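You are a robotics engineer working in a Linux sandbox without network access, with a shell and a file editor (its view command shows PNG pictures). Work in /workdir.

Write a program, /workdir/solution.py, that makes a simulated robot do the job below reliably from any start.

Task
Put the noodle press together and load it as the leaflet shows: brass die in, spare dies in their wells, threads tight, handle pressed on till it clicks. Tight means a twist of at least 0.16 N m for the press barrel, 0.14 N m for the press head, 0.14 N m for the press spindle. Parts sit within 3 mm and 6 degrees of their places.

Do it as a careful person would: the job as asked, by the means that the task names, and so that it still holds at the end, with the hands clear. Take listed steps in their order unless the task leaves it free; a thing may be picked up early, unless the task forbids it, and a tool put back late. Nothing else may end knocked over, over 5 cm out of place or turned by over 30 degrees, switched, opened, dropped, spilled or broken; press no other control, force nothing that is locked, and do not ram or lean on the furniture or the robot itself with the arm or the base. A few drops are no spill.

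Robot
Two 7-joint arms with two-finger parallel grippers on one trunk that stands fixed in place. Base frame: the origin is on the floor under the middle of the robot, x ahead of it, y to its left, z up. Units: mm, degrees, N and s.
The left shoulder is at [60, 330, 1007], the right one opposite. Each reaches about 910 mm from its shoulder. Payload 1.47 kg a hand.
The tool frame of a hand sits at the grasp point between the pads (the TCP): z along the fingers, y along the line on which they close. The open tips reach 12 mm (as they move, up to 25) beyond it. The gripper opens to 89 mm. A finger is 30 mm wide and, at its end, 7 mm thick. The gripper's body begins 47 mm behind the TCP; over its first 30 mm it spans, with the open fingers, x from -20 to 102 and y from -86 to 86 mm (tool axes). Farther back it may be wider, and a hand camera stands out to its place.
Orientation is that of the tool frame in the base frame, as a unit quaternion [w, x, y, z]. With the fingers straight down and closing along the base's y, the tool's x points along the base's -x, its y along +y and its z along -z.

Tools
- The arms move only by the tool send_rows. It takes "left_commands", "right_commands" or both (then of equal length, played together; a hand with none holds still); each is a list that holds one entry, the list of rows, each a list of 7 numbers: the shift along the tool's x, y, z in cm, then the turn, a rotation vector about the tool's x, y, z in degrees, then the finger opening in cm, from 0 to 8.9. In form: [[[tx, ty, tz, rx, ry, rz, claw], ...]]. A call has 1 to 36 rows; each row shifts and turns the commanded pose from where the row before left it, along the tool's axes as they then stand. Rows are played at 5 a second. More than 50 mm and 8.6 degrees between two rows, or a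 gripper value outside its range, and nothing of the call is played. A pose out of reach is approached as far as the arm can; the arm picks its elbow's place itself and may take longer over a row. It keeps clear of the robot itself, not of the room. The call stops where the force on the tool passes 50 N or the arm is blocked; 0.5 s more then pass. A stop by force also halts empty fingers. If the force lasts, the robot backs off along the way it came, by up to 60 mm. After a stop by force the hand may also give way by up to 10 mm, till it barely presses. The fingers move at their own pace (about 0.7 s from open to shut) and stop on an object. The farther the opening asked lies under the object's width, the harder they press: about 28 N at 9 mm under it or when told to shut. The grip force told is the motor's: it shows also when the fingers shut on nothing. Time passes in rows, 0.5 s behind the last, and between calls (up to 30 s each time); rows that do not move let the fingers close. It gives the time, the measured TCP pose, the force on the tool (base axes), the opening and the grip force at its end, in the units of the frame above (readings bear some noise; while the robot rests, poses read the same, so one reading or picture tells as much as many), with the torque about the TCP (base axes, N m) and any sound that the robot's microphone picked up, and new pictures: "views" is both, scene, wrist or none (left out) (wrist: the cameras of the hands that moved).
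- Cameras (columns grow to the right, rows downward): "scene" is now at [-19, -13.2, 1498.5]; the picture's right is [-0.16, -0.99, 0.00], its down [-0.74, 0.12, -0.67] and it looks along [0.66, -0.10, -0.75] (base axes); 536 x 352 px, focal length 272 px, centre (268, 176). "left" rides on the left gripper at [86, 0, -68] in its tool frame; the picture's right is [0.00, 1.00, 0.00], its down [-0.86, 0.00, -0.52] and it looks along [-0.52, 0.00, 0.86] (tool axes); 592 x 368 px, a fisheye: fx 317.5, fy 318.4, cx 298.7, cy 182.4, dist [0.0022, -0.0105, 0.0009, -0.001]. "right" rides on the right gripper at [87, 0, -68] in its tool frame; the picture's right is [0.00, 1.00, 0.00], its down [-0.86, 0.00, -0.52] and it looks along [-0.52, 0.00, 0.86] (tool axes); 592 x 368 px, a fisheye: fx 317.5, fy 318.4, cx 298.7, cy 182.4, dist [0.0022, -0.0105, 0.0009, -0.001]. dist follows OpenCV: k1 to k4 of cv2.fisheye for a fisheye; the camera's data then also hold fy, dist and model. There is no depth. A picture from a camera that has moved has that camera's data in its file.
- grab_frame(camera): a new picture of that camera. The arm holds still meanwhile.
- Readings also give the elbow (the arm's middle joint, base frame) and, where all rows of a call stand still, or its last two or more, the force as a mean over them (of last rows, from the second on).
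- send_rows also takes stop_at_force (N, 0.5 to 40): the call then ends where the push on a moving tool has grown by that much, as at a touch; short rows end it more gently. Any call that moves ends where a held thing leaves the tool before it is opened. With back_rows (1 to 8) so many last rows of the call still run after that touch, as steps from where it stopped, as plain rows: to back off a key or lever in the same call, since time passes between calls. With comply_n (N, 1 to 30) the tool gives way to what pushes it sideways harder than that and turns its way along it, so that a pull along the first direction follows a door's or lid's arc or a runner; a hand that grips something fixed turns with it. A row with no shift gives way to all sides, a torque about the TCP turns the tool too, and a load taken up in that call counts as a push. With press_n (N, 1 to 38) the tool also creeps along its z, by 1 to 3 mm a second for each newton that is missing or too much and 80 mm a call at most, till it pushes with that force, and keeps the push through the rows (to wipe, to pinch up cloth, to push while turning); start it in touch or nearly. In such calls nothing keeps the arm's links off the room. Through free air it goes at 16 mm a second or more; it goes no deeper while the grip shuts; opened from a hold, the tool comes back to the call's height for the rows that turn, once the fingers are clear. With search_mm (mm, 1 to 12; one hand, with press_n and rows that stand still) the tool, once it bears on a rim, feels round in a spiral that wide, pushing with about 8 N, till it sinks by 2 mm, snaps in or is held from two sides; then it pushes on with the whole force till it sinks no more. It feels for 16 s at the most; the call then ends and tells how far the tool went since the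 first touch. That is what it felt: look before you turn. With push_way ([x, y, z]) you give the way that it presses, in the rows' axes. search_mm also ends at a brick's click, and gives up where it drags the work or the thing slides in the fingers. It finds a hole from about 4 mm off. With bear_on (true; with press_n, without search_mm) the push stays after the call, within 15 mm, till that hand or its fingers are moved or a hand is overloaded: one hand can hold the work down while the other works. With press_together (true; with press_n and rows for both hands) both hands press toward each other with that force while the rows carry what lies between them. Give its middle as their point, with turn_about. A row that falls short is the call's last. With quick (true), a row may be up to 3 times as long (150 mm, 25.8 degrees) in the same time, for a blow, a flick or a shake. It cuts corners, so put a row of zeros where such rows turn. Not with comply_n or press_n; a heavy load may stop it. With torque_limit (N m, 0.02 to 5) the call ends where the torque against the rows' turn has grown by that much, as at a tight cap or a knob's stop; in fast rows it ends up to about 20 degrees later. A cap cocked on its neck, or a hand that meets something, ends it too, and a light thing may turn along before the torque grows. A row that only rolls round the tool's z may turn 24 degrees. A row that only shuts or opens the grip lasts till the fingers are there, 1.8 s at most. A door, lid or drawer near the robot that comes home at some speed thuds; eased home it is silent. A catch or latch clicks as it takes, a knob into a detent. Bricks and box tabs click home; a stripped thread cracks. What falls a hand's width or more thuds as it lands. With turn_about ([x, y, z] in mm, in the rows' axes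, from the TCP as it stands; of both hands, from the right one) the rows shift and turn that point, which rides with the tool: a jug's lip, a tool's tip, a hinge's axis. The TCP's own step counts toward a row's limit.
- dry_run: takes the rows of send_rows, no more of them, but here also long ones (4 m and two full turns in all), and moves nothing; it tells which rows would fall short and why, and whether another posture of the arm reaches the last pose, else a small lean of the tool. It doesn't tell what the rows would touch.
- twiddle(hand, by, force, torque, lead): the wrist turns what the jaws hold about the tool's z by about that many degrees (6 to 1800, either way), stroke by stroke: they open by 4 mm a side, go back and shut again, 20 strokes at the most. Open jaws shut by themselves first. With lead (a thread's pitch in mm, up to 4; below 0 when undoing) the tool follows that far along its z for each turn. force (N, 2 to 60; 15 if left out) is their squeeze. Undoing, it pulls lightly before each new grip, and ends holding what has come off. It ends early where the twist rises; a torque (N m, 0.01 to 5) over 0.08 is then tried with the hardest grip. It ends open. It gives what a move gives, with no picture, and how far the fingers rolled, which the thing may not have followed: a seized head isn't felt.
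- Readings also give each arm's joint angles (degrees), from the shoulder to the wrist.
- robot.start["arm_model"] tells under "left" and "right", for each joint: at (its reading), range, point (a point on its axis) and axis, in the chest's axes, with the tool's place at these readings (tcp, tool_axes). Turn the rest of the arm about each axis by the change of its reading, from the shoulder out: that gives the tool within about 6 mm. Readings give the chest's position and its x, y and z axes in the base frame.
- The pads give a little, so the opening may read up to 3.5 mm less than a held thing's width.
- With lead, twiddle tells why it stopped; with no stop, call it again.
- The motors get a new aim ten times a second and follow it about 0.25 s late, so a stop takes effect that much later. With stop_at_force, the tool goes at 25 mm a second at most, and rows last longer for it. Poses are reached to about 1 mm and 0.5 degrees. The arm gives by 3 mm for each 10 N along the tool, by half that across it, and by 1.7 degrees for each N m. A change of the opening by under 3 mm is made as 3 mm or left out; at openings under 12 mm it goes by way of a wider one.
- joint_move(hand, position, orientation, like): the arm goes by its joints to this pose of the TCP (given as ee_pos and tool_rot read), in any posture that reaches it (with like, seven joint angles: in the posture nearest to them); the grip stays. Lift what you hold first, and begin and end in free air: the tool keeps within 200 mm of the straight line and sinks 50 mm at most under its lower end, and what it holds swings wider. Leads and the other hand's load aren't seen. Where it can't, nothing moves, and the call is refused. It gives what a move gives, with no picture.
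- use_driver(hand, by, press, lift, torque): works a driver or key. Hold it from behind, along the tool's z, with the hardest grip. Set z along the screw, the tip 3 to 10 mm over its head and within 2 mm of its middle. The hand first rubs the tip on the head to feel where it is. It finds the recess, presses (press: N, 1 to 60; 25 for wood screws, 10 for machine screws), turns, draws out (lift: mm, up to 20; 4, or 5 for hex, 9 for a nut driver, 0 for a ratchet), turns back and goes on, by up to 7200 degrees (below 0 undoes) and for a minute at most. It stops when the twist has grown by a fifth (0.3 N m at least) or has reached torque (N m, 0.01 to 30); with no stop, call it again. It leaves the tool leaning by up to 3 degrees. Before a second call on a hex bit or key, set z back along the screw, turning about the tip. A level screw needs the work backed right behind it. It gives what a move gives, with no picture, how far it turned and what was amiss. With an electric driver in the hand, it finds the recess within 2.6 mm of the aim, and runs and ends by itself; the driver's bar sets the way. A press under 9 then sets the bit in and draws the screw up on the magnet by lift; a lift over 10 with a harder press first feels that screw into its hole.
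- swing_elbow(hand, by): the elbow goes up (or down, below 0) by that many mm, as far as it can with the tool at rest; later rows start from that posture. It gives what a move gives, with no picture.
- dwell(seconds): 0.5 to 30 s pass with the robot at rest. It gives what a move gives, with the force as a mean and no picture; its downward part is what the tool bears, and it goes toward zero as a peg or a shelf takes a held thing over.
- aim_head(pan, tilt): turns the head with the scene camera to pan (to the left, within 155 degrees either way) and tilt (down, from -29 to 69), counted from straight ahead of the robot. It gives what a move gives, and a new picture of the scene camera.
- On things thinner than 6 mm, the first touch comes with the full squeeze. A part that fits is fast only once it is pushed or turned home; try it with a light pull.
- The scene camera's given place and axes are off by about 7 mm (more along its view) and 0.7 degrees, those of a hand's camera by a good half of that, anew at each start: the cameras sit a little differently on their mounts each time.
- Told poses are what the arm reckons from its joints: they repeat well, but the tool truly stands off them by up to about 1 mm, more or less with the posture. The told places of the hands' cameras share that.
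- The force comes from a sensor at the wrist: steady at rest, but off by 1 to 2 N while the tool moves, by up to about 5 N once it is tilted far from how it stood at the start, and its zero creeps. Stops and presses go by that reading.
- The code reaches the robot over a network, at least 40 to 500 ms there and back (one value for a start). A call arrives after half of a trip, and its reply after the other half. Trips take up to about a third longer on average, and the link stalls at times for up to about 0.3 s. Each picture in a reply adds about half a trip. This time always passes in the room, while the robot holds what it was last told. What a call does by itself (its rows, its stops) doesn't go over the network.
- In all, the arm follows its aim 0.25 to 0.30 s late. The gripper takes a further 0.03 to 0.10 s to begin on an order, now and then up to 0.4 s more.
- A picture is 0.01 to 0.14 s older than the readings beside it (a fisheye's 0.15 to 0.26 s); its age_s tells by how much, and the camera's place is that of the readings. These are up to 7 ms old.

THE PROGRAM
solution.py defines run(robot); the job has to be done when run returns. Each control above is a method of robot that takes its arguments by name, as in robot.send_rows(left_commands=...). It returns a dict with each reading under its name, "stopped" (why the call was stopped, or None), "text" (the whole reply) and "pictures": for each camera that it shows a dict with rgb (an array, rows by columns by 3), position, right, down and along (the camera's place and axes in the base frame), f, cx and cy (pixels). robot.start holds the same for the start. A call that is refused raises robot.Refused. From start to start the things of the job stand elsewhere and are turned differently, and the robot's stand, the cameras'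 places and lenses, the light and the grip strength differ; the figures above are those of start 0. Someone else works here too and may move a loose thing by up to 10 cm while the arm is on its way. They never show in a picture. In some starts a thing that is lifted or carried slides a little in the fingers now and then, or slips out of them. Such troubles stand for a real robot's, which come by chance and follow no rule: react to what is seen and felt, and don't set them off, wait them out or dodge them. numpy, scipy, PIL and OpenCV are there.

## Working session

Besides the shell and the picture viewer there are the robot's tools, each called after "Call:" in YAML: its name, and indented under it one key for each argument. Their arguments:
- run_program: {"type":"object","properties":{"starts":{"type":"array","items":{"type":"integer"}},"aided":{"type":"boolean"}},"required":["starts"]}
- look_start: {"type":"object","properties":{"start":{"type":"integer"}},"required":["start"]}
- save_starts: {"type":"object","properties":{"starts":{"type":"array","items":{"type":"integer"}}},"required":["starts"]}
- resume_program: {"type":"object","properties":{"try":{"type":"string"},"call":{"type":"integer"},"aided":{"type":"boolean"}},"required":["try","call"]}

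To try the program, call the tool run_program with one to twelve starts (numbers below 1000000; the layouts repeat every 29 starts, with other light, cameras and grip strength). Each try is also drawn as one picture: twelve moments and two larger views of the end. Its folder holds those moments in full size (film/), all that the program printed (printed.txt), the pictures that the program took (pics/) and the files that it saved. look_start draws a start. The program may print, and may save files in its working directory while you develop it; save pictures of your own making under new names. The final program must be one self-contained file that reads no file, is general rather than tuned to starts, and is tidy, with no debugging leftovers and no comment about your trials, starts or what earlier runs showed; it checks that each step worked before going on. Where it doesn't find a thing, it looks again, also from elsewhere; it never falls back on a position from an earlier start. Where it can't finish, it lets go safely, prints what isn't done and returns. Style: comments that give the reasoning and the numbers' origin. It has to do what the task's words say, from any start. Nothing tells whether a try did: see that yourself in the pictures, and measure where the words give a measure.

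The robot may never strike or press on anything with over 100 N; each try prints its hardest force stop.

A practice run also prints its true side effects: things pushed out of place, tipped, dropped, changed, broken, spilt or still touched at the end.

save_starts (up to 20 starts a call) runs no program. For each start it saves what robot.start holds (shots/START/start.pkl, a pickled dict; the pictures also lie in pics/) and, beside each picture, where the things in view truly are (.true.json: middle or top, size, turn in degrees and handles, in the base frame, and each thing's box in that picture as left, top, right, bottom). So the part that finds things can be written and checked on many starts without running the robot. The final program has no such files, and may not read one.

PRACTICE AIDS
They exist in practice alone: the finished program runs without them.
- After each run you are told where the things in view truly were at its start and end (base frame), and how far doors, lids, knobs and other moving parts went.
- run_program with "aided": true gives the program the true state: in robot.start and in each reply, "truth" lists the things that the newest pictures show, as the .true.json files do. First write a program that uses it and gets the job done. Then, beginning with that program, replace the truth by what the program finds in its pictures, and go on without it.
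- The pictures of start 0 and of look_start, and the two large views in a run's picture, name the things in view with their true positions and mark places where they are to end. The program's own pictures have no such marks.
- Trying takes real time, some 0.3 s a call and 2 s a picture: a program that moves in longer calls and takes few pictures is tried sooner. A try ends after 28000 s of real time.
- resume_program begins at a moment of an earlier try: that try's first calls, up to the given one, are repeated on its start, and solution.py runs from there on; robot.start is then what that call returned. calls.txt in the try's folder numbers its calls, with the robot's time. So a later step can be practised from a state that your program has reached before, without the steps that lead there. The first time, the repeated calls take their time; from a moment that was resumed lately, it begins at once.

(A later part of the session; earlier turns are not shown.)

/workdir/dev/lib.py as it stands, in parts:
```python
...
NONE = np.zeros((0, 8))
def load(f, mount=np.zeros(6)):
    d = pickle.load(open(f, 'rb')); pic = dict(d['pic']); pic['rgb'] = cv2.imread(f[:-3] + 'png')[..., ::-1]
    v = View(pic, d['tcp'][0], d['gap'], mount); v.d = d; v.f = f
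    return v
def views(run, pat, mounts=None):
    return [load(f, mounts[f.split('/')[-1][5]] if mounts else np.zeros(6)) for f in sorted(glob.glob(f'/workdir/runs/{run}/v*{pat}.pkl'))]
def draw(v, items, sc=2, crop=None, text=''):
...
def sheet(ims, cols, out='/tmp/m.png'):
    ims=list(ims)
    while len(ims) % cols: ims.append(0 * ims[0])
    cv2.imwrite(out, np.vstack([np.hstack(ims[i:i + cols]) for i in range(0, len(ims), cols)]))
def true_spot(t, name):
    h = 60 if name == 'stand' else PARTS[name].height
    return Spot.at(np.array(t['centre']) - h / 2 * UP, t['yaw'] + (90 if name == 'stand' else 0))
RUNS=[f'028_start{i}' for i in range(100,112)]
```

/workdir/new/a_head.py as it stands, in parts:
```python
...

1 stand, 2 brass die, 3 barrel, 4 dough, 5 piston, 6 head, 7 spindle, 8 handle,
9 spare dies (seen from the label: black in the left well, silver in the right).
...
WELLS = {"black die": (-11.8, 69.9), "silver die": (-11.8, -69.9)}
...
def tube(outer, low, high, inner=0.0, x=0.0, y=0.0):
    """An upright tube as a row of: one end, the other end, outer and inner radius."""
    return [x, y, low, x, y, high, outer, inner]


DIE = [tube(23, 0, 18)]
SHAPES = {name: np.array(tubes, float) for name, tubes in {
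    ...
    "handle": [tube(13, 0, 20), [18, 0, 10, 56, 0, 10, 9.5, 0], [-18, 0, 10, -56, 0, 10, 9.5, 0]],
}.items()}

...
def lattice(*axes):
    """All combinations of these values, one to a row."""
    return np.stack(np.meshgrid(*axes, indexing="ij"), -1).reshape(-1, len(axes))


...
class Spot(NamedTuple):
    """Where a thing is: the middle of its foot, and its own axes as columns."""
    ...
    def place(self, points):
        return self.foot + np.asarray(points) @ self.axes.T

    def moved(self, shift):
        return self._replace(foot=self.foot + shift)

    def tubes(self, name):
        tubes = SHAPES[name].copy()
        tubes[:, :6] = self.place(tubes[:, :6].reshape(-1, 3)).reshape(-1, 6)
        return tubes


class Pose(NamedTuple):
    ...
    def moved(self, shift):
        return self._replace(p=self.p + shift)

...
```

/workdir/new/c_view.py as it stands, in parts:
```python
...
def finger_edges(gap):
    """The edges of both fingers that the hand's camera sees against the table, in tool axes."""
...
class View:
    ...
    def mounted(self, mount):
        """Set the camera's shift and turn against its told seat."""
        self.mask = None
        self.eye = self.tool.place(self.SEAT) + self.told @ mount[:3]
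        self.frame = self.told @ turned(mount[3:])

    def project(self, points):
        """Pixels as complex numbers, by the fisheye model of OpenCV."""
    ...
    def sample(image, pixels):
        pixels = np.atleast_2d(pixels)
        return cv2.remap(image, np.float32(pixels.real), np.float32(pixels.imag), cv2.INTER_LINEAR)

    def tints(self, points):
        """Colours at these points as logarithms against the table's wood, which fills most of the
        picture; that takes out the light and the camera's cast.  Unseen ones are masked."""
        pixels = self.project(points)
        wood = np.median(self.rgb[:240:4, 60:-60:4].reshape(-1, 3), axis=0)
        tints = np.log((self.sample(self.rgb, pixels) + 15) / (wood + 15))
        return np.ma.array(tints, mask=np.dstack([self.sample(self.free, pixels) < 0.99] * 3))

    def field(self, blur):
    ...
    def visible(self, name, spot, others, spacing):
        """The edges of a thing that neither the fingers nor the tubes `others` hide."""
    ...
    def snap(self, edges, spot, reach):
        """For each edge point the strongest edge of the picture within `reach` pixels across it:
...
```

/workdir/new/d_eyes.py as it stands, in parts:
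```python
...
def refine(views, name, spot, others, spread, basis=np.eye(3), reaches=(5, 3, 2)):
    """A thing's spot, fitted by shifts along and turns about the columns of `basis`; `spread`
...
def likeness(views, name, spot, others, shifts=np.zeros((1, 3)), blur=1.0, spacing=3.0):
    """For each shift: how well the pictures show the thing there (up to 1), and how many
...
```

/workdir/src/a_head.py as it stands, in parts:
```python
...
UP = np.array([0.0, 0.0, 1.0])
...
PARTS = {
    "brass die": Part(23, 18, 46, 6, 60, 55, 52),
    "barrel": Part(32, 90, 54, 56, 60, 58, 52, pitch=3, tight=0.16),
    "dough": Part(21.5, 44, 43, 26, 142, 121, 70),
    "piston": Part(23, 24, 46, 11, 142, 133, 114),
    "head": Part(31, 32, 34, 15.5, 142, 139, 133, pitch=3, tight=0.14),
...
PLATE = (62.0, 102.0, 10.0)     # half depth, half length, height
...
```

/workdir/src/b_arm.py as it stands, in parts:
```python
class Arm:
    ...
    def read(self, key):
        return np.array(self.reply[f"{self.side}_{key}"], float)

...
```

```bash
cd /workdir/dev; cat > t4.py <<'EOF'
from lib import *
M=pickle.load(open('m0.pkl','rb'))
SF=float(sys.argv[1]); SC=float(sys.argv[2]); SK=float(sys.argv[3])
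def track(V,name,spot,others,span,spread):
    shifts=lattice(*[np.arange(-span,span+.1,1.5)]*2,[0])
    spot=spot.moved(shifts[likeness(V,name,spot,others,shifts,1.5)[0].argmax()])
    return refine(V,name,spot,others,spread,reaches=(4,2.5,2))
res=[]
for run in RUNS:
    for side in 'rl':
        C=views(run,f'_{side}_calibrate',{side:M[run,side]})
        Ts=[true_spot(v.d['known']['stand'],'stand') for v in C]
        if np.linalg.norm(Ts[-1].foot-Ts[0].foot)>1: continue
        s0=T=Ts[-1]; m0=M[run,side]; p0=dict(C[0].picture)
        own=[track([v],'stand',s0,NONE,12,[3,3,3,0,0,1]) for v in C]
        def scene(x):
            at=Spot.at(s0.foot+x[6:9],s0.way+x[9])
            for v in C:
                v.mounted(m0+x[:6]); v.picture.update(f=p0['f']+x[10],fy=p0['fy']+x[10],cx=p0['cx']+x[11],cy=p0['cy']+x[12],dist=np.array(p0['dist'])+(x[13]/100,0,0,0))
            return [(v,lambda v=v:v.visible('stand',at,NONE,2)[0],at) for v in C]+[(v,lambda v=v:finger_edges(v.gap),v.tool) for v in C]
        found=[v.snap(v.visible('stand',o,NONE,2)[0],o,2) for v,o in zip(C,own)]+[v.snap(finger_edges(v.gap),v.tool,2) for v in C]
        x=fit(scene,[3,3,3,.5,.5,.5,5,5,5,1,SF,SC,SC,SK],(12,3,2,2),found)
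        at=scene(x)[0][2]
        r=[np.abs(((v.project(s.place(p))-px)*n.conj()).real) for v,e,s in scene(x) for p,px,n in [v.snap(e(),s,2)]]
        res.append([*(at.foot-T.foot),np.abs([refine([v],'stand',at,NONE,[3,3,0,0,0,1],reaches=(3,2)).foot-at.foot for v in C]).max(),*x[10:],np.median(np.concatenate(r[:6])),np.median(np.concatenate(r[6:]))])
        if SC>1 and SK<.1: print(run,side,np.array(res[-1]),p0['f'],p0['cx'])
res=np.array(res); print(sys.argv[1:],'mean',res.mean(0),'\n std',res.std(0),'max',np.abs(res).max(0),'\n z',res[:,2].round(1))
EOF
(python3 t4.py .001 .001 .001; python3 t4.py 3 .001 .001) > /tmp/a & (python3 t4.py 3 3 .001; python3 t4.py 3 3 1) > /tmp/b; wait; cat /tmp/a /tmp/b
```

```text
['.001', '.001', '.001'] mean [-0.12 -0.1  -0.25  0.44 -0.   -0.   -0.   -0.    0.38  0.15] 
 std [0.44 0.6  0.77 0.19 0.   0.   0.   0.   0.04 0.04] max [1.26 1.45 2.56 1.01 0.   0.   0.   0.   0.5  0.23] 
 z [-0.1  0.1 -0.3  0.6 -0.5  0.3 -0.6 -1.3  0.3 -0.3 -0.3  0.3 -0.1 -2.6  0.1  0.2 -0.3  0.4  0.9  0.  -1.8 -0.6]
['3', '.001', '.001'] mean [-0.12 -0.1  -0.12  0.38 -0.37 -0.   -0.   -0.    0.37  0.15] 
 std [0.44 0.59 0.92 0.17 1.   0.   0.   0.   0.04 0.03] max [1.23 1.44 2.84 0.97 2.49 0.   0.   0.   0.49 0.21] 
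 z [ 0.   0.5 -0.4  0.7 -0.2  0.7 -1.1 -1.3  0.4 -0.1 -0.   0.5 -0.3 -2.8  0.8  0.3  0.1  1.   0.9  0.2 -1.4 -1.3]
028_start100 r [-0.01  0.49  0.09  0.29 -0.24  0.23 -1.43 -0.    0.34  0.11] 317.5 298.7
028_start100 l [ 0.05  0.1   0.49  0.3  -1.11  0.48 -0.24 -0.    0.34  0.12] 317.5 298.7
028_start101 r [-0.14  0.07 -0.35  0.25  0.36 -0.09 -0.99 -0.    0.36  0.11] 317.5 298.7
028_start101 l [-0.05 -0.35  0.73  0.33 -0.19 -1.23 -0.83 -0.    0.41  0.09] 317.5 298.7
028_start102 r [-0.22  0.1  -0.06  0.33 -1.24 -0.   -1.77 -0.    0.36  0.16] 317.5 298.7
028_start102 l [ 0.44  0.43  0.76  0.32 -1.29 -0.96 -1.09  0.    0.39  0.16] 317.5 298.7
028_start103 r [ 0.31 -1.17 -0.99  0.28  1.02  0.58 -1.11 -0.    0.39  0.11] 317.5 298.7
028_start103 l [-0.27  0.27 -1.26  0.25  0.01  0.35 -0.44  0.    0.35  0.13] 317.5 298.7
028_start104 l [-0.05 -0.23  0.33  0.29 -0.21 -1.32  1.21 -0.    0.33  0.19] 317.5 298.7
028_start105 r [ 0.15 -0.3  -0.03  0.18 -0.61  0.45 -1.57 -0.    0.32  0.11] 317.5 298.7
028_start105 l [-0.11  0.22 -0.05  0.25 -0.79  1.    0.65  0.    0.37  0.17] 317.5 298.7
028_start106 r [-0.81  1.45  0.46  0.51 -0.51  0.78  0.08 -0.    0.35  0.15] 317.5 298.7
028_start106 l [-0.5   0.15 -0.24  0.27  0.45  0.21 -0.81  0.    0.35  0.17] 317.5 298.7
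028_start107 r [-0.29 -0.95 -2.99  0.85  0.87  0.08  1.79 -0.    0.5   0.16] 317.5 298.7
028_start107 l [-1.24 -0.21  0.86  0.63 -2.3  -1.85 -0.28  0.    0.45  0.19] 317.5 298.7
028_start108 l [ 0.41 -0.12  0.44  0.22 -0.46 -0.65 -1.33 -0.    0.41  0.13] 317.5 298.7
028_start109 r [ 0.18  0.14  0.19  0.26 -1.12  0.35 -2.38 -0.    0.32  0.15] 317.5 298.7
028_start109 l [ 0.33 -0.1   1.01  0.44 -1.81 -0.16 -0.28  0.    0.34  0.17] 317.5 298.7
028_start110 r [ 0.61 -0.12  0.97  0.42 -0.14  1.51 -1.6  -0.    0.36  0.15] 317.5 298.7
028_start110 l [-0.57  0.24  0.22  0.35 -0.73 -0.7   0.47 -0.    0.32  0.08] 317.5 298.7
028_start111 r [-0.74 -1.12 -1.38  0.43 -1.21 -1.26  0.23 -0.    0.42  0.19] 317.5 298.7
028_start111 l [-0.28 -1.09 -1.23  0.51  2.36 -1.69 -1.82 -0.    0.41  0.14] 317.5 298.7
['3', '3', '.001'] mean [-0.13 -0.1  -0.09  0.36 -0.4  -0.18 -0.62 -0.    0.37  0.14] 
 std [0.44 0.59 0.94 0.15 1.   0.89 1.03 0.   0.04 0.03] max [1.24 1.45 2.99 0.85 2.36 1.85 2.38 0.   0.5  0.19] 
 z [ 0.1  0.5 -0.4  0.7 -0.1  0.8 -1.  -1.3  0.3 -0.  -0.1  0.5 -0.2 -3.   0.9  0.4  0.2  1.   1.   0.2 -1.4 -1.2]
['3', '3', '1'] mean [-0.12 -0.09 -0.2   0.36  0.27 -0.24 -0.73 -0.28  0.37  0.14] 
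 std [0.44 0.59 1.05 0.17 1.77 0.81 1.03 0.48 0.04 0.03] max [1.24 1.45 3.41 0.97 4.08 1.87 2.46 1.34 0.48 0.2 ] 
 z [-0.   0.5 -0.8  0.7 -0.3  0.9 -1.4 -1.2  0.3 -0.2 -0.   0.5 -0.2 -3.4  1.1  0.2  0.1  1.1  0.8  0.1 -1.8 -1.3]
```

```bash
cd /workdir; cat >> new/d_eyes.py <<'EOF'


def track(views, name, spot, others, span, spread, basis=np.eye(3)):
    """Look for a thing within `span` of a spot along the first two columns of `basis`, and fit
    it.  Tells the new spot and its likeness."""
    steps = np.arange(-span, span + 0.1, 1.5)
    shifts = lattice(steps, steps, [0]) @ basis.T
    spot = spot.moved(shifts[likeness(views, name, spot, others, shifts, 1.5)[0].argmax()])
    spot = refine(views, name, spot, others, spread, basis, (4, 2.5, 2))
    return spot, likeness(views, name, spot, others)[0][0]


def sweep(views, name, poses, others, corners):
    """The best place in each 90 mm square with one of these middles, for a thing in any of these
    poses (spots about the square's middle): (likeness, spot), best first."""
    shifts = lattice(*[np.arange(-45, 45, 3.0)] * 2, [0])
    found = []
    for middle in corners:
        # The three pictures that have the square most nearly below them.
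        near = sorted(views, key=lambda view: np.linalg.norm(view.eye - middle))
        near = [view for view in near if view.free_share(middle) > 0.3][:3]
        if near:
            spots = [pose.moved(middle) for pose in poses]
            scores = np.array([likeness(near, name, spot, others, shifts, 1.5, 4.0)[0] for spot in spots])
            pose, shift = np.unravel_index(scores.argmax(), scores.shape)
            found.append((scores.max(), spots[pose].moved(shifts[shift])))
    return sorted(found, key=lambda entry: -entry[0])
EOF
python3 - <<'EOF'
s=open('new/c_view.py').read()
s=s.replace("""    def tints(self, points):""","""    def free_share(self, middle):
        \"\"\"How much of the table within 45 mm of a point is in sight.\"\"\"
        return self.sample(self.free, self.project(middle + lattice(*[(-45, 0, 45)] * 2, [0]))).mean()

    def tints(self, points):""")
open('new/c_view.py','w').write(s)
EOF
cd dev; cat > t5.py <<'EOF'
from lib import *
M=pickle.load(open('m1.pkl','rb')); M0=pickle.load(open('m0.pkl','rb'))
tiles=lattice(np.arange(500,960,90.),np.arange(-540,500,90.),[735])
for run in RUNS[int(sys.argv[1])::2]:
    t0=time.time()
    V=views(run,'_survey',{s:M.get((run,s),M0[run,s]) for s in 'lr'})
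    K=V[-1].d['known']; T={n:true_spot(K[n],n) for n in PARTS}
    out=[]
    for name in ['brass die','barrel','dough','piston','head','spindle','handle']:
        poses=[Spot.at((0,0,0),w) for w in (range(0,180,10) if name=='handle' else [0])]
        c=sweep(V,name,poses,NONE,tiles)
        s=''
        for sc,sp in c[:5]:
            d={n:np.linalg.norm((t.foot-sp.foot)[:2]) for n,t in T.items()}; n=min(d,key=d.get)
            s+=f" {sc:.2f}:{n[:4] if d[n]<25 else str(sp.foot[:2].astype(int)).replace(' ',',')}" + (f"/{d[n]:.0f}" if d[n]<25 else '')
        out.append(f'  {name[:6]:6s}{s}')
    print(run,round(time.time()-t0,1)); print('\n'.join(out))
EOF
python3 t5.py 0 > /tmp/a & python3 t5.py 1 > /tmp/b; wait; head -24 /tmp/a; tail -24 /tmp/b
```

```text
028_start100 41.5
  brass  0.90:pist/1 0.82:silv/1 0.82:blac/2 0.77:bras/1 0.57:head/6
  barrel 0.63:barr/2 0.43:head/2 0.35:[722,-63] 0.33:[725,-60] 0.31:pist/6
  dough  0.76:blac/2 0.67:silv/1 0.66:pist/3 0.64:bras/4 0.60:doug/2
  piston 0.89:pist/1 0.80:blac/2 0.77:silv/1 0.72:bras/1 0.58:head/9
  head   0.76:head/1 0.39:[740,-54] 0.30:pist/8 0.29:silv/7 0.29:doug/4
  spindl 0.30:blac/9 0.28:[,983,-315] 0.27:spin/2 0.26:[,992,-339] 0.25:silv/11
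  handle 0.46:hand/2 0.29:[,986,-288] 0.28:[,776,-177] 0.26:[473,441] 0.25:[,476,-318]
028_start102 37.3
  brass  0.90:pist/1 0.84:blac/0 0.82:silv/1 0.76:bras/2 0.58:head/6
  barrel 0.66:barr/1 0.46:head/1 0.36:blac/4 0.36:pist/4 0.33:[734,-24]
  dough  0.73:doug/1 0.72:pist/1 0.61:bras/3 0.56:[752,-27] 0.55:head/9
  piston 0.89:pist/1 0.77:silv/1 0.77:blac/0 0.71:bras/1 0.59:head/8
  head   0.79:head/1 0.40:[764,-33] 0.34:blac/3 0.31:pist/8 0.30:silv/6
  spindl 0.29:spin/1 0.26:[992,153] 0.24:[,896,-111] 0.24:silv/14 0.24:[,908,-114]
  handle 0.46:hand/1 0.25:[,473,-105] 0.25:[,578,-282] 0.25:[911,-42] 0.25:[740,,63]
028_start104 40.9
  brass  0.89:blac/0 0.88:pist/2 0.81:silv/3 0.66:bras/2 0.63:pist/7
  barrel 0.59:barr/4 0.46:head/1 0.42:barr/6 0.35:[686,-42] 0.33:[677,-48]
  dough  0.76:silv/2 0.63:doug/2 0.62:[683,-45] 0.60:pist/2 0.58:blac/3
  piston 0.86:pist/2 0.85:blac/0 0.79:silv/2 0.64:head/2 0.61:bras/2
  head   0.79:head/1 0.33:pist/8 0.33:pist/6 0.31:blac/9 0.30:[692,-45]
  spindl 0.32:silv/13 0.29:[626,,-9] 0.29:[,455,-126] 0.26:spin/2 0.25:[938,-87]
  handle 0.50:hand/1 0.25:[950,-21] 0.25:[,899,-219] 0.25:[464,-48] 0.24:[629,-15]
028_start107 40.5
  brass  0.87:pist/3 0.83:blac/2 0.73:silv/2 0.62:blac/5 0.60:head/7
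  barrel 0.57:barr/2 0.45:head/2 0.35:[707,-51] 0.35:[704,-45] 0.32:[959,174]
  dough  0.64:pist/3 0.59:[713,-48] 0.58:[713,-45] 0.56:doug/2 0.56:silv/4
  piston 0.86:pist/0 0.71:silv/2 0.67:blac/2 0.63:blac/5 0.60:head/8
  head   0.78:head/2 0.30:[722,-45] 0.30:pist/9 0.30:[722,-54] 0.29:[725,-48]
  spindl 0.33:blac/17 0.26:spin/2 0.26:silv/16 0.24:[,905,-150] 0.23:[,983,-318]
  handle 0.48:hand/1 0.28:[,971,-309] 0.24:[473,447] 0.24:[,893,-249] 0.24:[455,,27]
028_start109 43.2
  brass  0.83:pist/2 0.82:blac/2 0.79:silv/1 0.66:bras/2 0.61:head/6
  barrel 0.64:barr/2 0.46:head/1 0.42:pist/4 0.35:blac/2 0.35:[701,-63]
  dough  0.74:blac/4 0.66:doug/1 0.62:[704,-66] 0.58:silv/3 0.53:head/10
  piston 0.83:pist/1 0.81:blac/2 0.73:silv/1 0.63:head/3 0.62:bras/2
  head   0.80:head/1 0.41:[713,-60] 0.36:pist/7 0.30:blac/8 0.29:pist/6
  spindl 0.36:blac/16 0.29:spin/1 0.26:silv/14 0.25:[914,-54] 0.24:[980,135]
  handle 0.50:hand/1 0.26:[,917,-198] 0.25:[917,,15] 0.25:[,494,-318] 0.24:[,476,-105]
028_start111 33.2
  brass  0.87:blac/2 0.87:pist/0 0.77:silv/0 0.71:bras/1 0.64:pist/7
  barrel 0.60:barr/4 0.48:head/2 0.39:pist/8 0.36:[674,-54] 0.35:blac/5
  dough  0.73:doug/1 0.68:pist/0 0.63:[674,-48] 0.62:silv/0 0.61:blac/3
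  piston 0.87:pist/0 0.82:blac/2 0.76:silv/0 0.66:bras/1 0.64:head/5
  head   0.80:head/2 0.31:blac/8 0.31:pist/9 0.31:pist/7 0.29:[668,-48]
  spindl 0.28:spin/1 0.27:[,992,-303] 0.25:silv/12 0.25:[,455,-114] 0.24:[617,-78]
  handle 0.50:hand/3 0.25:[617,-69] 0.24:[473,441] 0.24:[,470,-531] 0.23:[458,,27]
```

```bash
cd /workdir/dev; cat > t6.py <<'EOF'
from lib import *
M=pickle.load(open('mounts.pkl','rb'))
ims=[]
for run,pats in (('025_start0',['find_spindle','hover_spindle','bring_spindle','done_spindle','find_handle','hover_handle','bring_handle','done_handle']),('025_start18',['find_head','hover_head','bring_head','done_head','find_barrel','hover_barrel','bring_barrel','done_barrel'])):
    for p in pats:
        v=views(run,p,{s:M[run,s] for s in 'lr'})[0]; n=p.split('_')[1]
        T=true_spot(v.d['truth'].get(n) or v.d['known'][n],n)
        items=[(n,T)]+([('holder',Spot.at((765,-365,735)),T.tubes(n))] if n=='spindle' and p[0] in 'fh' else [])
        ims.append(draw(v,items,4 if p[0]=='f' else 2.5 if n!='barrel' else 1.6,420))
sheet(ims,4)
EOF
python3 t6.py
```

```text
(no output)
```

View /tmp/m.png

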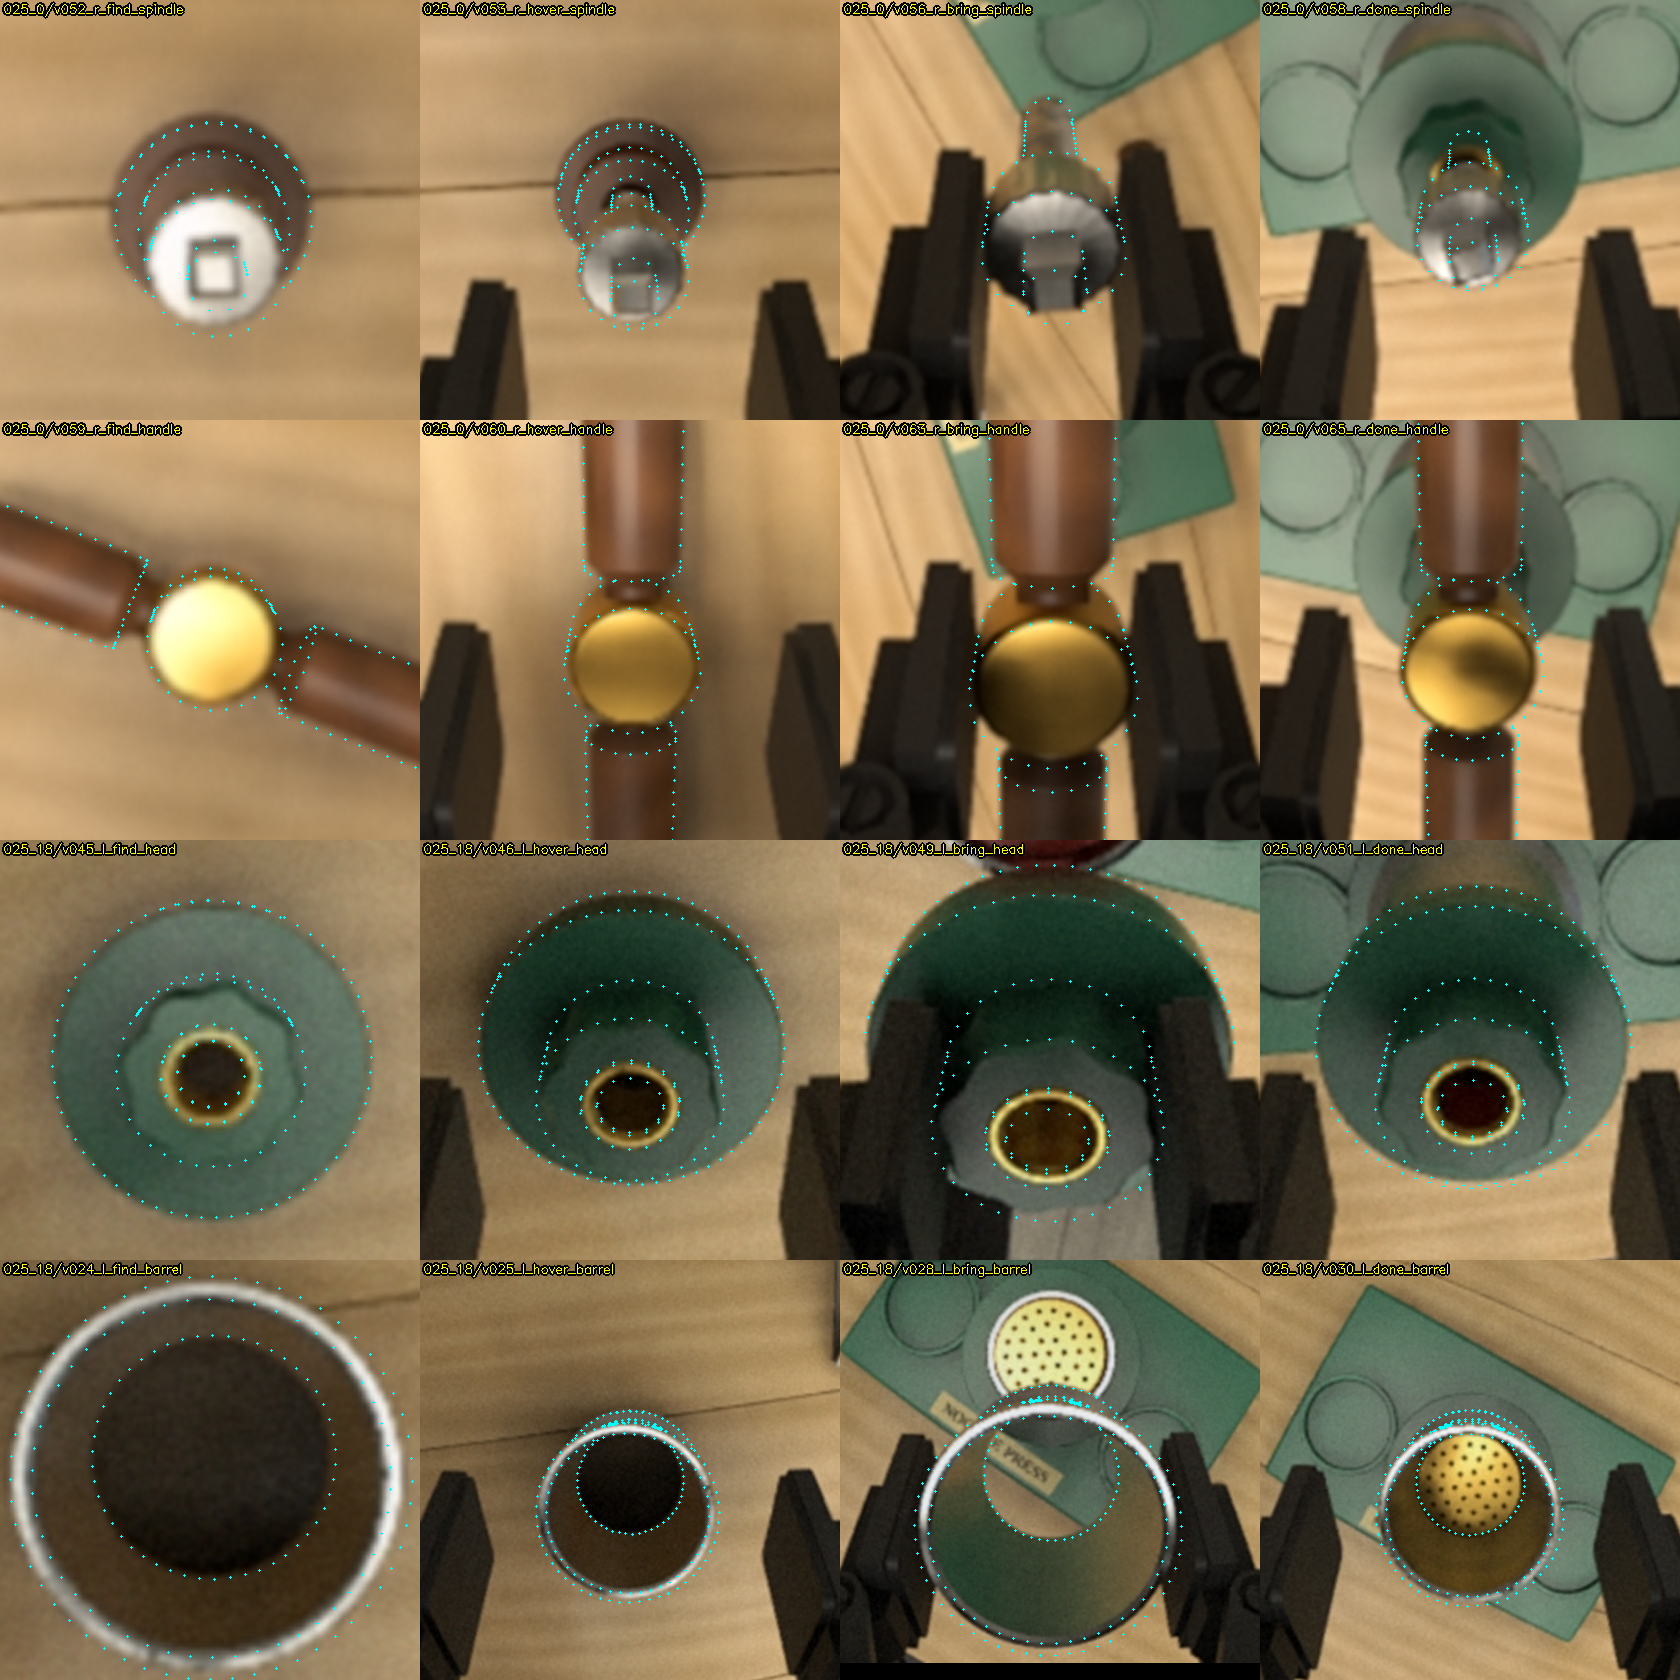

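```bash
cd /workdir/dev; cat > geo5.py <<'EOF'
from lib import *
M=pickle.load(open('mounts.pkl','rb')); M.update(pickle.load(open('m1.pkl','rb')))
DEF={
 'brass die':(lambda g:[tube(g[0],0,g[1])],[23,18]),
 'black die':(lambda g:[tube(g[0],0,g[1])],[23,18]),
 'silver die':(lambda g:[tube(g[0],0,g[1])],[23,18]),
 'dough':(lambda g:[tube(g[0],0,g[1])],[21.3,44]),
 'piston':(lambda g:[tube(g[0],0,g[1])],[23,24]),
 'barrel':(lambda g:[tube(g[0],0,g[1],28),tube(g[2],g[1],g[3],g[4])],[31.5,9,26.5,90,24]),
 'head':(lambda g:[tube(g[0],0,g[1]),tube(g[2],g[1],g[3]),tube(g[4],g[3],g[3]+.3,g[5])],[31,14,15.8,32,8.8,7]),
 'spindle':(lambda g:[tube(g[0],0,g[1]),tube(g[2],g[1],g[3]),tube(g[4],g[3],g[5])],[5.3,48,10.4,64,4.5,76]),
 'holder':(lambda g:[tube(g[0],0,g[1]),tube(g[2],g[1],g[3],g[4])],[20.5,5,14.5,20,6.5]),
 'handle':(lambda g:[tube(g[0],0,g[1]),[g[2],0,10,g[3],0,10,g[4],0],[-g[2],0,10,-g[3],0,10,g[4],0]],[12.5,20,19,56,9.2]),
}
runs=['025_start0','025_start18','016_start0','025_start21']+['028_start%d'%i for i in (100,101,102,103,105,106,109)]
ALL={r:[v for p in (['_survey','_calibrate'] if r[:3]=='028' else ['_find_*','_hover_*','_gripped_*','_calibrate']) for v in views(r,p,{s:M[r,s] for s in 'lr'})] for r in runs}
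for name in sys.argv[1:]:
    make,g=DEF[name]; g=np.array(g,float); g0=g.copy(); SHAPES[name]=np.array(make(g),float)
    obs=[]
    for r in runs:
      for side in 'lr':
        n='spindle' if name=='holder' else name
        T=true_spot(next(v.d['known'][n] for v in ALL[r] if n in v.d['known']),n)
        if name=='holder': T=Spot.at((765,-365,735))
        O=T.tubes('spindle') if name=='holder' else T.tubes('holder') if name=='spindle' else NONE
        V=[v for v in ALL[r] if v.d['side'][0]==side and n not in v.d['done'] and np.linalg.norm(v.eye-T.foot)<450 and len(v.visible(name,T,O,3)[0])>15]
        if V: obs.append([V,T,O])
    for reach in (3,2,1.5,1.5):
        SHAPES[name]=np.array(make(g),float); A=[];B=[]
        for o in obs:
            V,T,O=o; o[1]=T=refine(V,name,T,O,[2,2,0,0,0,2*(name=='handle')],reaches=(reach,))
            for v in V:
                SHAPES[name]=np.array(make(g),float); e=v.visible(name,T,O,1.5)[0]; p,px,n=v.snap(e,T,reach)
                if len(p)<5: continue
                r0=((v.project(T.place(p))-px)*n.conj()).real; J=[]
                S0=SHAPES[name]
                for i in range(len(g)):
                    d=g.copy(); d[i]+=.01; S1=np.array(make(d),float); q=p.copy()
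                    for t0,t1 in zip(S0,S1):
                        L=np.linalg.norm(t0[3:6]-t0[:3]); ax=(t0[3:6]-t0[:3])/L; h=(p-t0[:3])@ax; rad=p-t0[:3]-h[:,None]*ax; rr=np.linalg.norm(rad,axis=1)
                        for k in (6,7):
                            m=(np.abs(rr-t0[k])<1e-3)&(h>-1e-3)&(h<L+1e-3)&(t0[k]>0)
                            q[m]=t1[:3]+(h[m,None]/L)*(t1[3:6]-t1[:3])+rad[m]*t1[k]/max(t0[k],1e-9)
                    J.append((((v.project(T.place(q))-px)*n.conj()).real-r0)/.01)
                A.append(np.array(J).T); B.append(r0)
        A=np.vstack(A);B=np.concatenate(B); dg=np.zeros(len(g))
        for k in range(5):
            w=1/(1+(4*(B+A@dg)/reach)**2); dg=-np.linalg.solve((A.T*w)@A+np.eye(len(g)),(A.T*w)@B)
        g=g+dg
    print(name,g0,g,np.median(np.abs(B)).round(2),len(B))
EOF
python3 geo5.py 'brass die' 'black die' 'silver die' dough piston > /tmp/a & python3 geo5.py barrel head spindle holder handle > /tmp/b; wait; cat /tmp/a /tmp/b
```

```text
brass die [23. 18.] [22.17 17.31] 0.45 17629
black die [23. 18.] [22.74 16.03] 0.3 17517
silver die [23. 18.] [22.09 17.36] 0.43 14124
dough [21.3 44. ] [20.76 41.95] 0.38 19497
piston [23. 24.] [22.55 21.97] 0.26 10144
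barrel [31.5  9.  26.5 90.  24. ] [32.1  10.39 26.31 88.49 23.83] 0.48 31960
head [31.  14.  15.8 32.   8.8  7. ] [30.79 12.49 15.67 30.6   8.82  6.38] 0.34 49793
spindle [ 5.3 48.  10.4 64.   4.5 76. ] [ 5.59 48.99 10.59 62.88  4.44 74.21] 0.37 7265
holder [20.5  5.  14.5 20.   6.5] [20.48  3.35 14.28 16.82  4.72] 0.3 17123
handle [12.5 20.  19.  56.   9.2] [12.54 18.97 18.75 54.33  9.4 ] 0.4 35966
```

```bash
cd /workdir; python3 - <<'EOF'
s=open('new/a_head.py').read()
a=s.index('DIE = [tube'); b=s.index('}.items()}')
s=s[:a]+'''# The edges as the cameras see them; chamfers take up to 2 mm off the true sizes.
SHAPES = {name: np.array(tubes, float) for name, tubes in {
    "stand": [tube(39.3, 45, 51.3, 18.5), tube(26.9, 51.3, 59.5, 24.1),
              *(tube(25.6, 13.6, 14.1, 0, *well) for well in WELLS.values())],
    "holder": [tube(20.5, 0, 3.4), tube(14.3, 3.4, 17, 6)],
    "brass die": [tube(22.2, 0, 17.3)],
    "silver die": [tube(22.2, 0, 17.3)],
    "black die": [tube(22.7, 0, 16.1)],
    "barrel": [tube(32, 0, 10.4, 28), tube(26.3, 10.4, 88.5, 23.8)],
    "dough": [tube(20.8, 0, 42)],
    "piston": [tube(22.6, 0, 22)],
    "head": [tube(30.8, 0, 12.5), tube(15.7, 12.5, 30.6), tube(8.8, 30.6, 31, 6.4)],
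    "spindle": [tube(5.5, 0, 49), tube(10.6, 49, 62.9), tube(4.4, 62.9, 74.2)],
    "handle": [tube(12.5, 0, 19), [18.8, 0, 10, 54.3, 0, 10, 9.4, 0], [-18.8, 0, 10, -54.3, 0, 10, 9.4, 0]],
'''+s[b:]
open('new/a_head.py','w').write(s)
EOF
cat >> new/d_eyes.py <<'EOF'


def tint(views, name, spot):
    """A thing's brightness, greenness and blueness against the wood: the median over the pictures
    of points inside it, which lie within its outline from any side."""
    cloud = lattice(np.linspace(0.25, 0.75, 3), *[np.linspace(-0.45, 0.45, 5)] * 2)
    points = np.vstack([a + cloud[:, :1] * (b - a) + radius * cloud[:, 1:] @ np.linalg.svd([b - a])[2][1:]
                        for a, b, radius in ((t[:3], t[3:6], t[6]) for t in spot.tubes(name))])
    each = np.ma.stack([np.ma.median(view.tints(points)[0], axis=0) for view in views])
    return each @ np.array([[1 / 3, -1, -1], [1 / 3, 1, 0], [1 / 3, 0, 1]]) if 0 else each
EOF
cd dev; cat > t7.py <<'EOF'
from lib import *
M=pickle.load(open('m1.pkl','rb')); M0=pickle.load(open('m0.pkl','rb'))
R={}
for run in RUNS:
    V=views(run,'_survey',{s:M.get((run,s),M0[run,s]) for s in 'lr'})
    K=V[-1].d['known']; T={n:true_spot(K[n],n) for n in PARTS}; T['holder']=Spot.at((765,-365,735)); T['wood']=Spot.at((520,-480,735))
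    for n,t in T.items():
        nn='dough' if n=='wood' else n
        e=tint(V,nn,t); e=e.data[~np.ma.getmaskarray(e).any(1)]@np.array([[1 / 3, -1, -1], [1 / 3, 1, 0], [1 / 3, 0, 1]])
        O=T['holder'].tubes('holder') if n=='spindle' else T['spindle'].tubes('spindle') if n=='holder' else NONE
        R.setdefault(n,[]).append([*np.median(e,0),track(V,nn,t,O,3,[2,2,0,0,0,0])[1]])
for n,r in R.items():
    r=np.array(r); print(f'{n:11s}',r.mean(0),r.min(0),r.max(0))
EOF
python3 t7.py
```

```text
brass die   [-0.06  0.01 -0.26  0.78] [-0.41 -0.04 -0.33  0.72] [0.21 0.18 0.07 0.82]
barrel      [-0.32  0.02  0.07  0.64] [-0.38  0.01  0.02  0.59] [-0.28  0.04  0.11  0.69]
dough       [0.26 0.13 0.31 0.72] [0.19 0.12 0.29 0.66] [0.32 0.15 0.35 0.77]
piston      [-0.24 -0.6  -0.38  0.9 ] [-0.38 -0.7  -0.55  0.87] [-0.17 -0.45 -0.19  0.91]
head        [-0.87  0.38  0.32  0.78] [-0.93  0.25  0.13  0.74] [-0.71  0.49  0.47  0.81]
spindle     [-0.3   0.09  0.26  0.41] [-0.41  0.07  0.2   0.39] [-0.16  0.11  0.33  0.43]
handle      [-0.36 -0.12 -0.17  0.58] [-0.43 -0.15 -0.23  0.52] [-0.32 -0.1  -0.12  0.63]
black die   [-0.57  0.15  0.46  0.88] [-0.73  0.13  0.43  0.85] [-0.39  0.16  0.49  0.9 ]
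silver die  [0.38 0.18 0.51 0.8 ] [0.24 0.15 0.4  0.72] [0.47 0.22 0.6  0.84]
holder      [-0.66 -0.12 -0.06  0.7 ] [-0.71 -0.13 -0.13  0.68] [-0.64 -0.1  -0.02  0.72]
wood        [0.05 0.01 0.04 0.05] [-0.06 -0.01 -0.02  0.05] [0.12 0.02 0.11 0.06]
```

```bash
cd /workdir; python3 - <<'EOF'
s=open('new/d_eyes.py').read()
a=s.index('def sweep(')
s=s[:a]+'''def tint(views, name, spot):
    """A thing's brightness, greenness and blueness against the wood.  Points inside it lie within
    its outline from any side; the median over the pictures takes out the glare on its top."""
    cloud = lattice(np.linspace(0.25, 0.75, 3), *[np.linspace(-0.45, 0.45, 5)] * 2)
    points = np.vstack([a + cloud[:, :1] * (b - a) + radius * cloud[:, 1:] @ np.linalg.svd([b - a])[2][1:]
                        for a, b, radius in ((t[:3], t[3:6], t[6]) for t in spot.tubes(name))])
    each = np.ma.stack([np.ma.median(view.tints(points)[0], axis=0) for view in views])
    return np.ma.median(each, axis=0).filled(0)
'''
open('new/d_eyes.py','w').write(s)
s=open('new/c_view.py').read()
a=s.index('    def free_share'); b=s.index('    def tints')
s=s[:a]+s[b:]
s=s.replace("""        \"\"\"Colours at these points as logarithms against the table's wood, which fills most of the
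        picture; that takes out the light and the camera's cast.  Unseen ones are masked.\"\"\"""","""        \"\"\"Brightness, greenness and blueness at these points, as logarithms against the wood that
        fills most of the picture: that takes out light and colour cast.  Unseen ones are masked.\"\"\"""")
s=s.replace("""        tints = np.log((self.sample(self.rgb, pixels) + 15) / (wood + 15))
""","""        tints = np.log((self.sample(self.rgb, pixels) + 15) / (wood + 15))
        tints = tints @ np.array([[1 / 3, -1, -1], [1 / 3, 1, 0], [1 / 3, 0, 1]])
""")
open('new/c_view.py','w').write(s)
EOF
cd dev; cat > t5.py <<'EOF'
from lib import *
from scipy.ndimage import median_filter, gaussian_filter, maximum_filter
M0=pickle.load(open('m0.pkl','rb'))
LOOKS={'brass die':(.78,-.06,.01,-.26),'barrel':(.64,-.32,.02,.07),'dough':(.72,.26,.13,.31),'piston':(.9,-.24,-.6,-.38),'head':(.78,-.87,.38,.32),'spindle':(.41,-.3,.09,.26),'handle':(.58,-.36,-.12,-.17),'black die':(.88,-.57,.15,.46),'silver die':(.8,.38,.18,.51),'holder':(.7,-.66,-.12,-.06)}
XS,YS=np.arange(400,1100,3.),np.arange(-600,600,3.)
ims=[]
for run in RUNS[int(sys.argv[1])::2]:
    t0=time.time()
    V=views(run,'_survey',{s:M0[run,s] for s in 'lr'})
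    K=V[-1].d['known']; T={n:true_spot(K[n],n) for n in PARTS}; T['holder']=Spot.at((765,-365,735))
    G=lattice(XS,YS,[735+8]).reshape(len(XS),len(YS),3)
    med=np.ma.median(np.ma.stack([v.tints(G) for v in V]),0).filled(0)
    ground=cv2.medianBlur(np.uint8(np.clip(med*100+128,0,255)),45)/100-1.28
    D=cv2.GaussianBlur(np.linalg.norm((med-ground)*(.6,1,1),axis=2),(0,0),2)
    pk=(D==maximum_filter(D,15))&(D>.08)
    st=true_spot(K['stand'],'stand')
    C=G[pk]-8*UP; dv=D[pk]
    keep=(C[:,0]>490)&(C[:,0]<950)&((np.abs((C-st.foot)@st.axes)[:,:2]>PLATE[:2]).any(1))
    C=C[keep];dv=dv[keep]
    im=np.uint8(np.clip(D*600,0,255)); ims.append(im[::-1,::-1])
    sh=lattice(*[np.arange(-30,31,3.)]*2,[0]); H=[]
    for c in C:
        near=sorted(V,key=lambda v:np.linalg.norm(v.eye-c))[:4]
        for name,(typ,*col) in LOOKS.items():
            poses=[Spot.at(c,w) for w in (range(0,180,12) if name=='handle' else [0])]
            sc=np.array([likeness(near,name,p,NONE,sh,1.5,4.)[0] for p in poses]); i,j=np.unravel_index(sc.argmax(),sc.shape)
            if sc.max()<.5*typ: continue
            sp=refine(V,name,poses[i].moved(sh[j]),NONE,[3,3,0,0,0,5*(name=='handle')],reaches=(3,2))
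            lk=likeness(V,name,sp,NONE)[0][0]; cd=np.linalg.norm((tint(V,name,sp)-col)*(.5,1,1))
            d={n:np.linalg.norm((t.foot-sp.foot)[:2]) for n,t in T.items()}; n=min(d,key=d.get)
            H.append((name,lk/typ-cd,lk,cd,d[name]<6,n if d[n]<40 else str(sp.foot[:2].astype(int))))
    print(run,len(C),'far',max(np.linalg.norm((C-t.foot)[:,:2],axis=1).min() for t in T.values()).round(0),'weakest',min(dv[np.linalg.norm((C-t.foot)[:,:2],axis=1).argmin()] for t in T.values()).round(2),round(time.time()-t0,1))
    s=''
    for name in LOOKS:
        good=max([h for h in H if h[0]==name and h[4]],key=lambda h:h[1],default=(0,-9)); bad=max([h for h in H if h[0]==name and not h[4]],key=lambda h:h[1],default=(0,-9,0,0,0,''))
        s+=f' {name[:4]} {good[1]:.2f}/{bad[1]:.2f}{bad[5][:4]}'
    print(s)
sheet(ims,3,f'/tmp/m{sys.argv[1]}.png')
EOF
export OMP_NUM_THREADS=1 OPENBLAS_NUM_THREADS=1; python3 t5.py 0 > /tmp/a & python3 t5.py 1 > /tmp/b; wait; cat /tmp/a /tmp/b
```

```text
028_start100 16 far 25.0 weakest 0.2 5.2
 bras 0.31/0.27pist barr 0.93/-0.16head doug 0.50/0.37silv pist 0.73/-0.36blac head 0.67/-9.00 spin 0.58/-0.09blac hand 0.57/-9.00 blac -9.00/0.64blac silv 0.86/0.41blac hold 0.71/-0.00blac
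028_start102 17 far 26.0 weakest 0.29 5.6
 bras 0.88/0.52pist barr 0.93/0.04blac doug 0.93/0.26silv pist 0.92/0.15bras head 0.60/-9.00 spin 0.58/-0.02[ 89 hand 0.92/-9.00 blac 0.93/0.41silv silv 0.97/0.62blac hold 0.82/-0.04blac
028_start104 14 far 26.0 weakest 0.31 5.0
 bras 0.94/0.37pist barr 0.97/0.05blac doug 0.82/0.24blac pist 0.85/0.00bras head 0.72/-9.00 spin 0.66/0.07[ 92 hand 0.70/-9.00 blac 0.91/0.36silv silv 0.90/0.52blac hold 0.85/0.04bras
028_start106 18 far 27.0 weakest 0.29 5.7
 bras 0.80/0.49pist barr 0.90/0.01blac doug 0.88/0.32silv pist 0.80/0.23bras head 0.55/-9.00 spin 0.61/0.00silv hand 0.81/-9.00 blac 0.90/0.30silv silv 0.94/0.53blac hold 0.82/-0.00pist
028_start108 19 far 25.0 weakest 0.31 6.1
 bras 0.92/0.53pist barr 1.00/0.06blac doug 0.89/0.31silv pist 0.83/0.16bras head 0.89/-9.00 spin 0.63/0.04[ 91 hand 0.96/-9.00 blac 0.92/0.40silv silv 0.96/0.67blac hold 0.82/0.03bras
028_start110 23 far 27.0 weakest 0.28 6.8
 bras 0.63/0.31pist barr 0.93/-0.22head doug 0.66/0.30silv pist 0.75/-0.07bras head 0.39/-9.00 spin 0.56/-9.00 hand 0.61/-9.00 blac 0.85/0.25silv silv 0.74/0.42blac hold 0.59/-0.05blac
028_start101 21 far 25.0 weakest 0.29 6.5
 bras 0.84/0.60pist barr 0.95/0.04blac doug 0.96/0.30silv pist 0.72/0.26bras head 0.64/-9.00 spin 0.72/-9.00 hand 0.91/-9.00 blac 0.98/0.41silv silv 0.94/0.60blac hold 0.87/0.09pist
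028_start103 14 far 25.0 weakest 0.33 4.9
 bras 0.91/0.54pist barr 0.97/0.06blac doug 0.90/0.34silv pist 0.85/0.06bras head 0.47/-9.00 spin 0.59/-0.17bras hand 0.63/-9.00 blac 0.93/0.33silv silv 0.80/0.54blac hold 0.69/-0.02blac
028_start105 20 far 28.0 weakest 0.32 6.4
 bras 0.79/0.42pist barr 0.90/0.08blac doug 0.81/0.36silv pist 0.87/-0.08bras head 0.66/-9.00 spin 0.72/0.01[ 87 hand 0.80/-9.00 blac 0.95/0.33silv silv 0.84/0.57blac hold 0.68/-0.01blac
028_start107 26 far 26.0 weakest 0.27 7.6
 bras 0.87/0.52pist barr 0.91/-0.19head doug 0.90/0.36silv pist 0.96/0.04bras head 0.50/-9.00 spin 0.71/-0.03[ 90 hand 0.90/-9.00 blac 0.97/0.41silv silv 0.79/0.62blac hold 0.78/0.11blac
028_start109 16 far 28.0 weakest 0.3 5.6
 bras 0.96/0.35blac barr 1.03/0.03blac doug 1.00/0.30silv pist 0.88/0.18bras head 0.78/-9.00 spin 0.67/0.05[958 hand 0.95/-9.00 blac 0.94/0.36silv silv 0.84/0.67blac hold 0.84/0.05bras
028_start111 17 far 28.0 weakest 0.21 5.8
 bras 0.72/0.34pist barr 0.89/0.09blac doug 0.73/0.31silv pist 0.82/0.00bras head 0.72/-9.00 spin 0.50/-9.00 hand 0.42/-9.00 blac 0.80/0.30silv silv 0.78/0.42blac hold 0.67/-0.02blac
```

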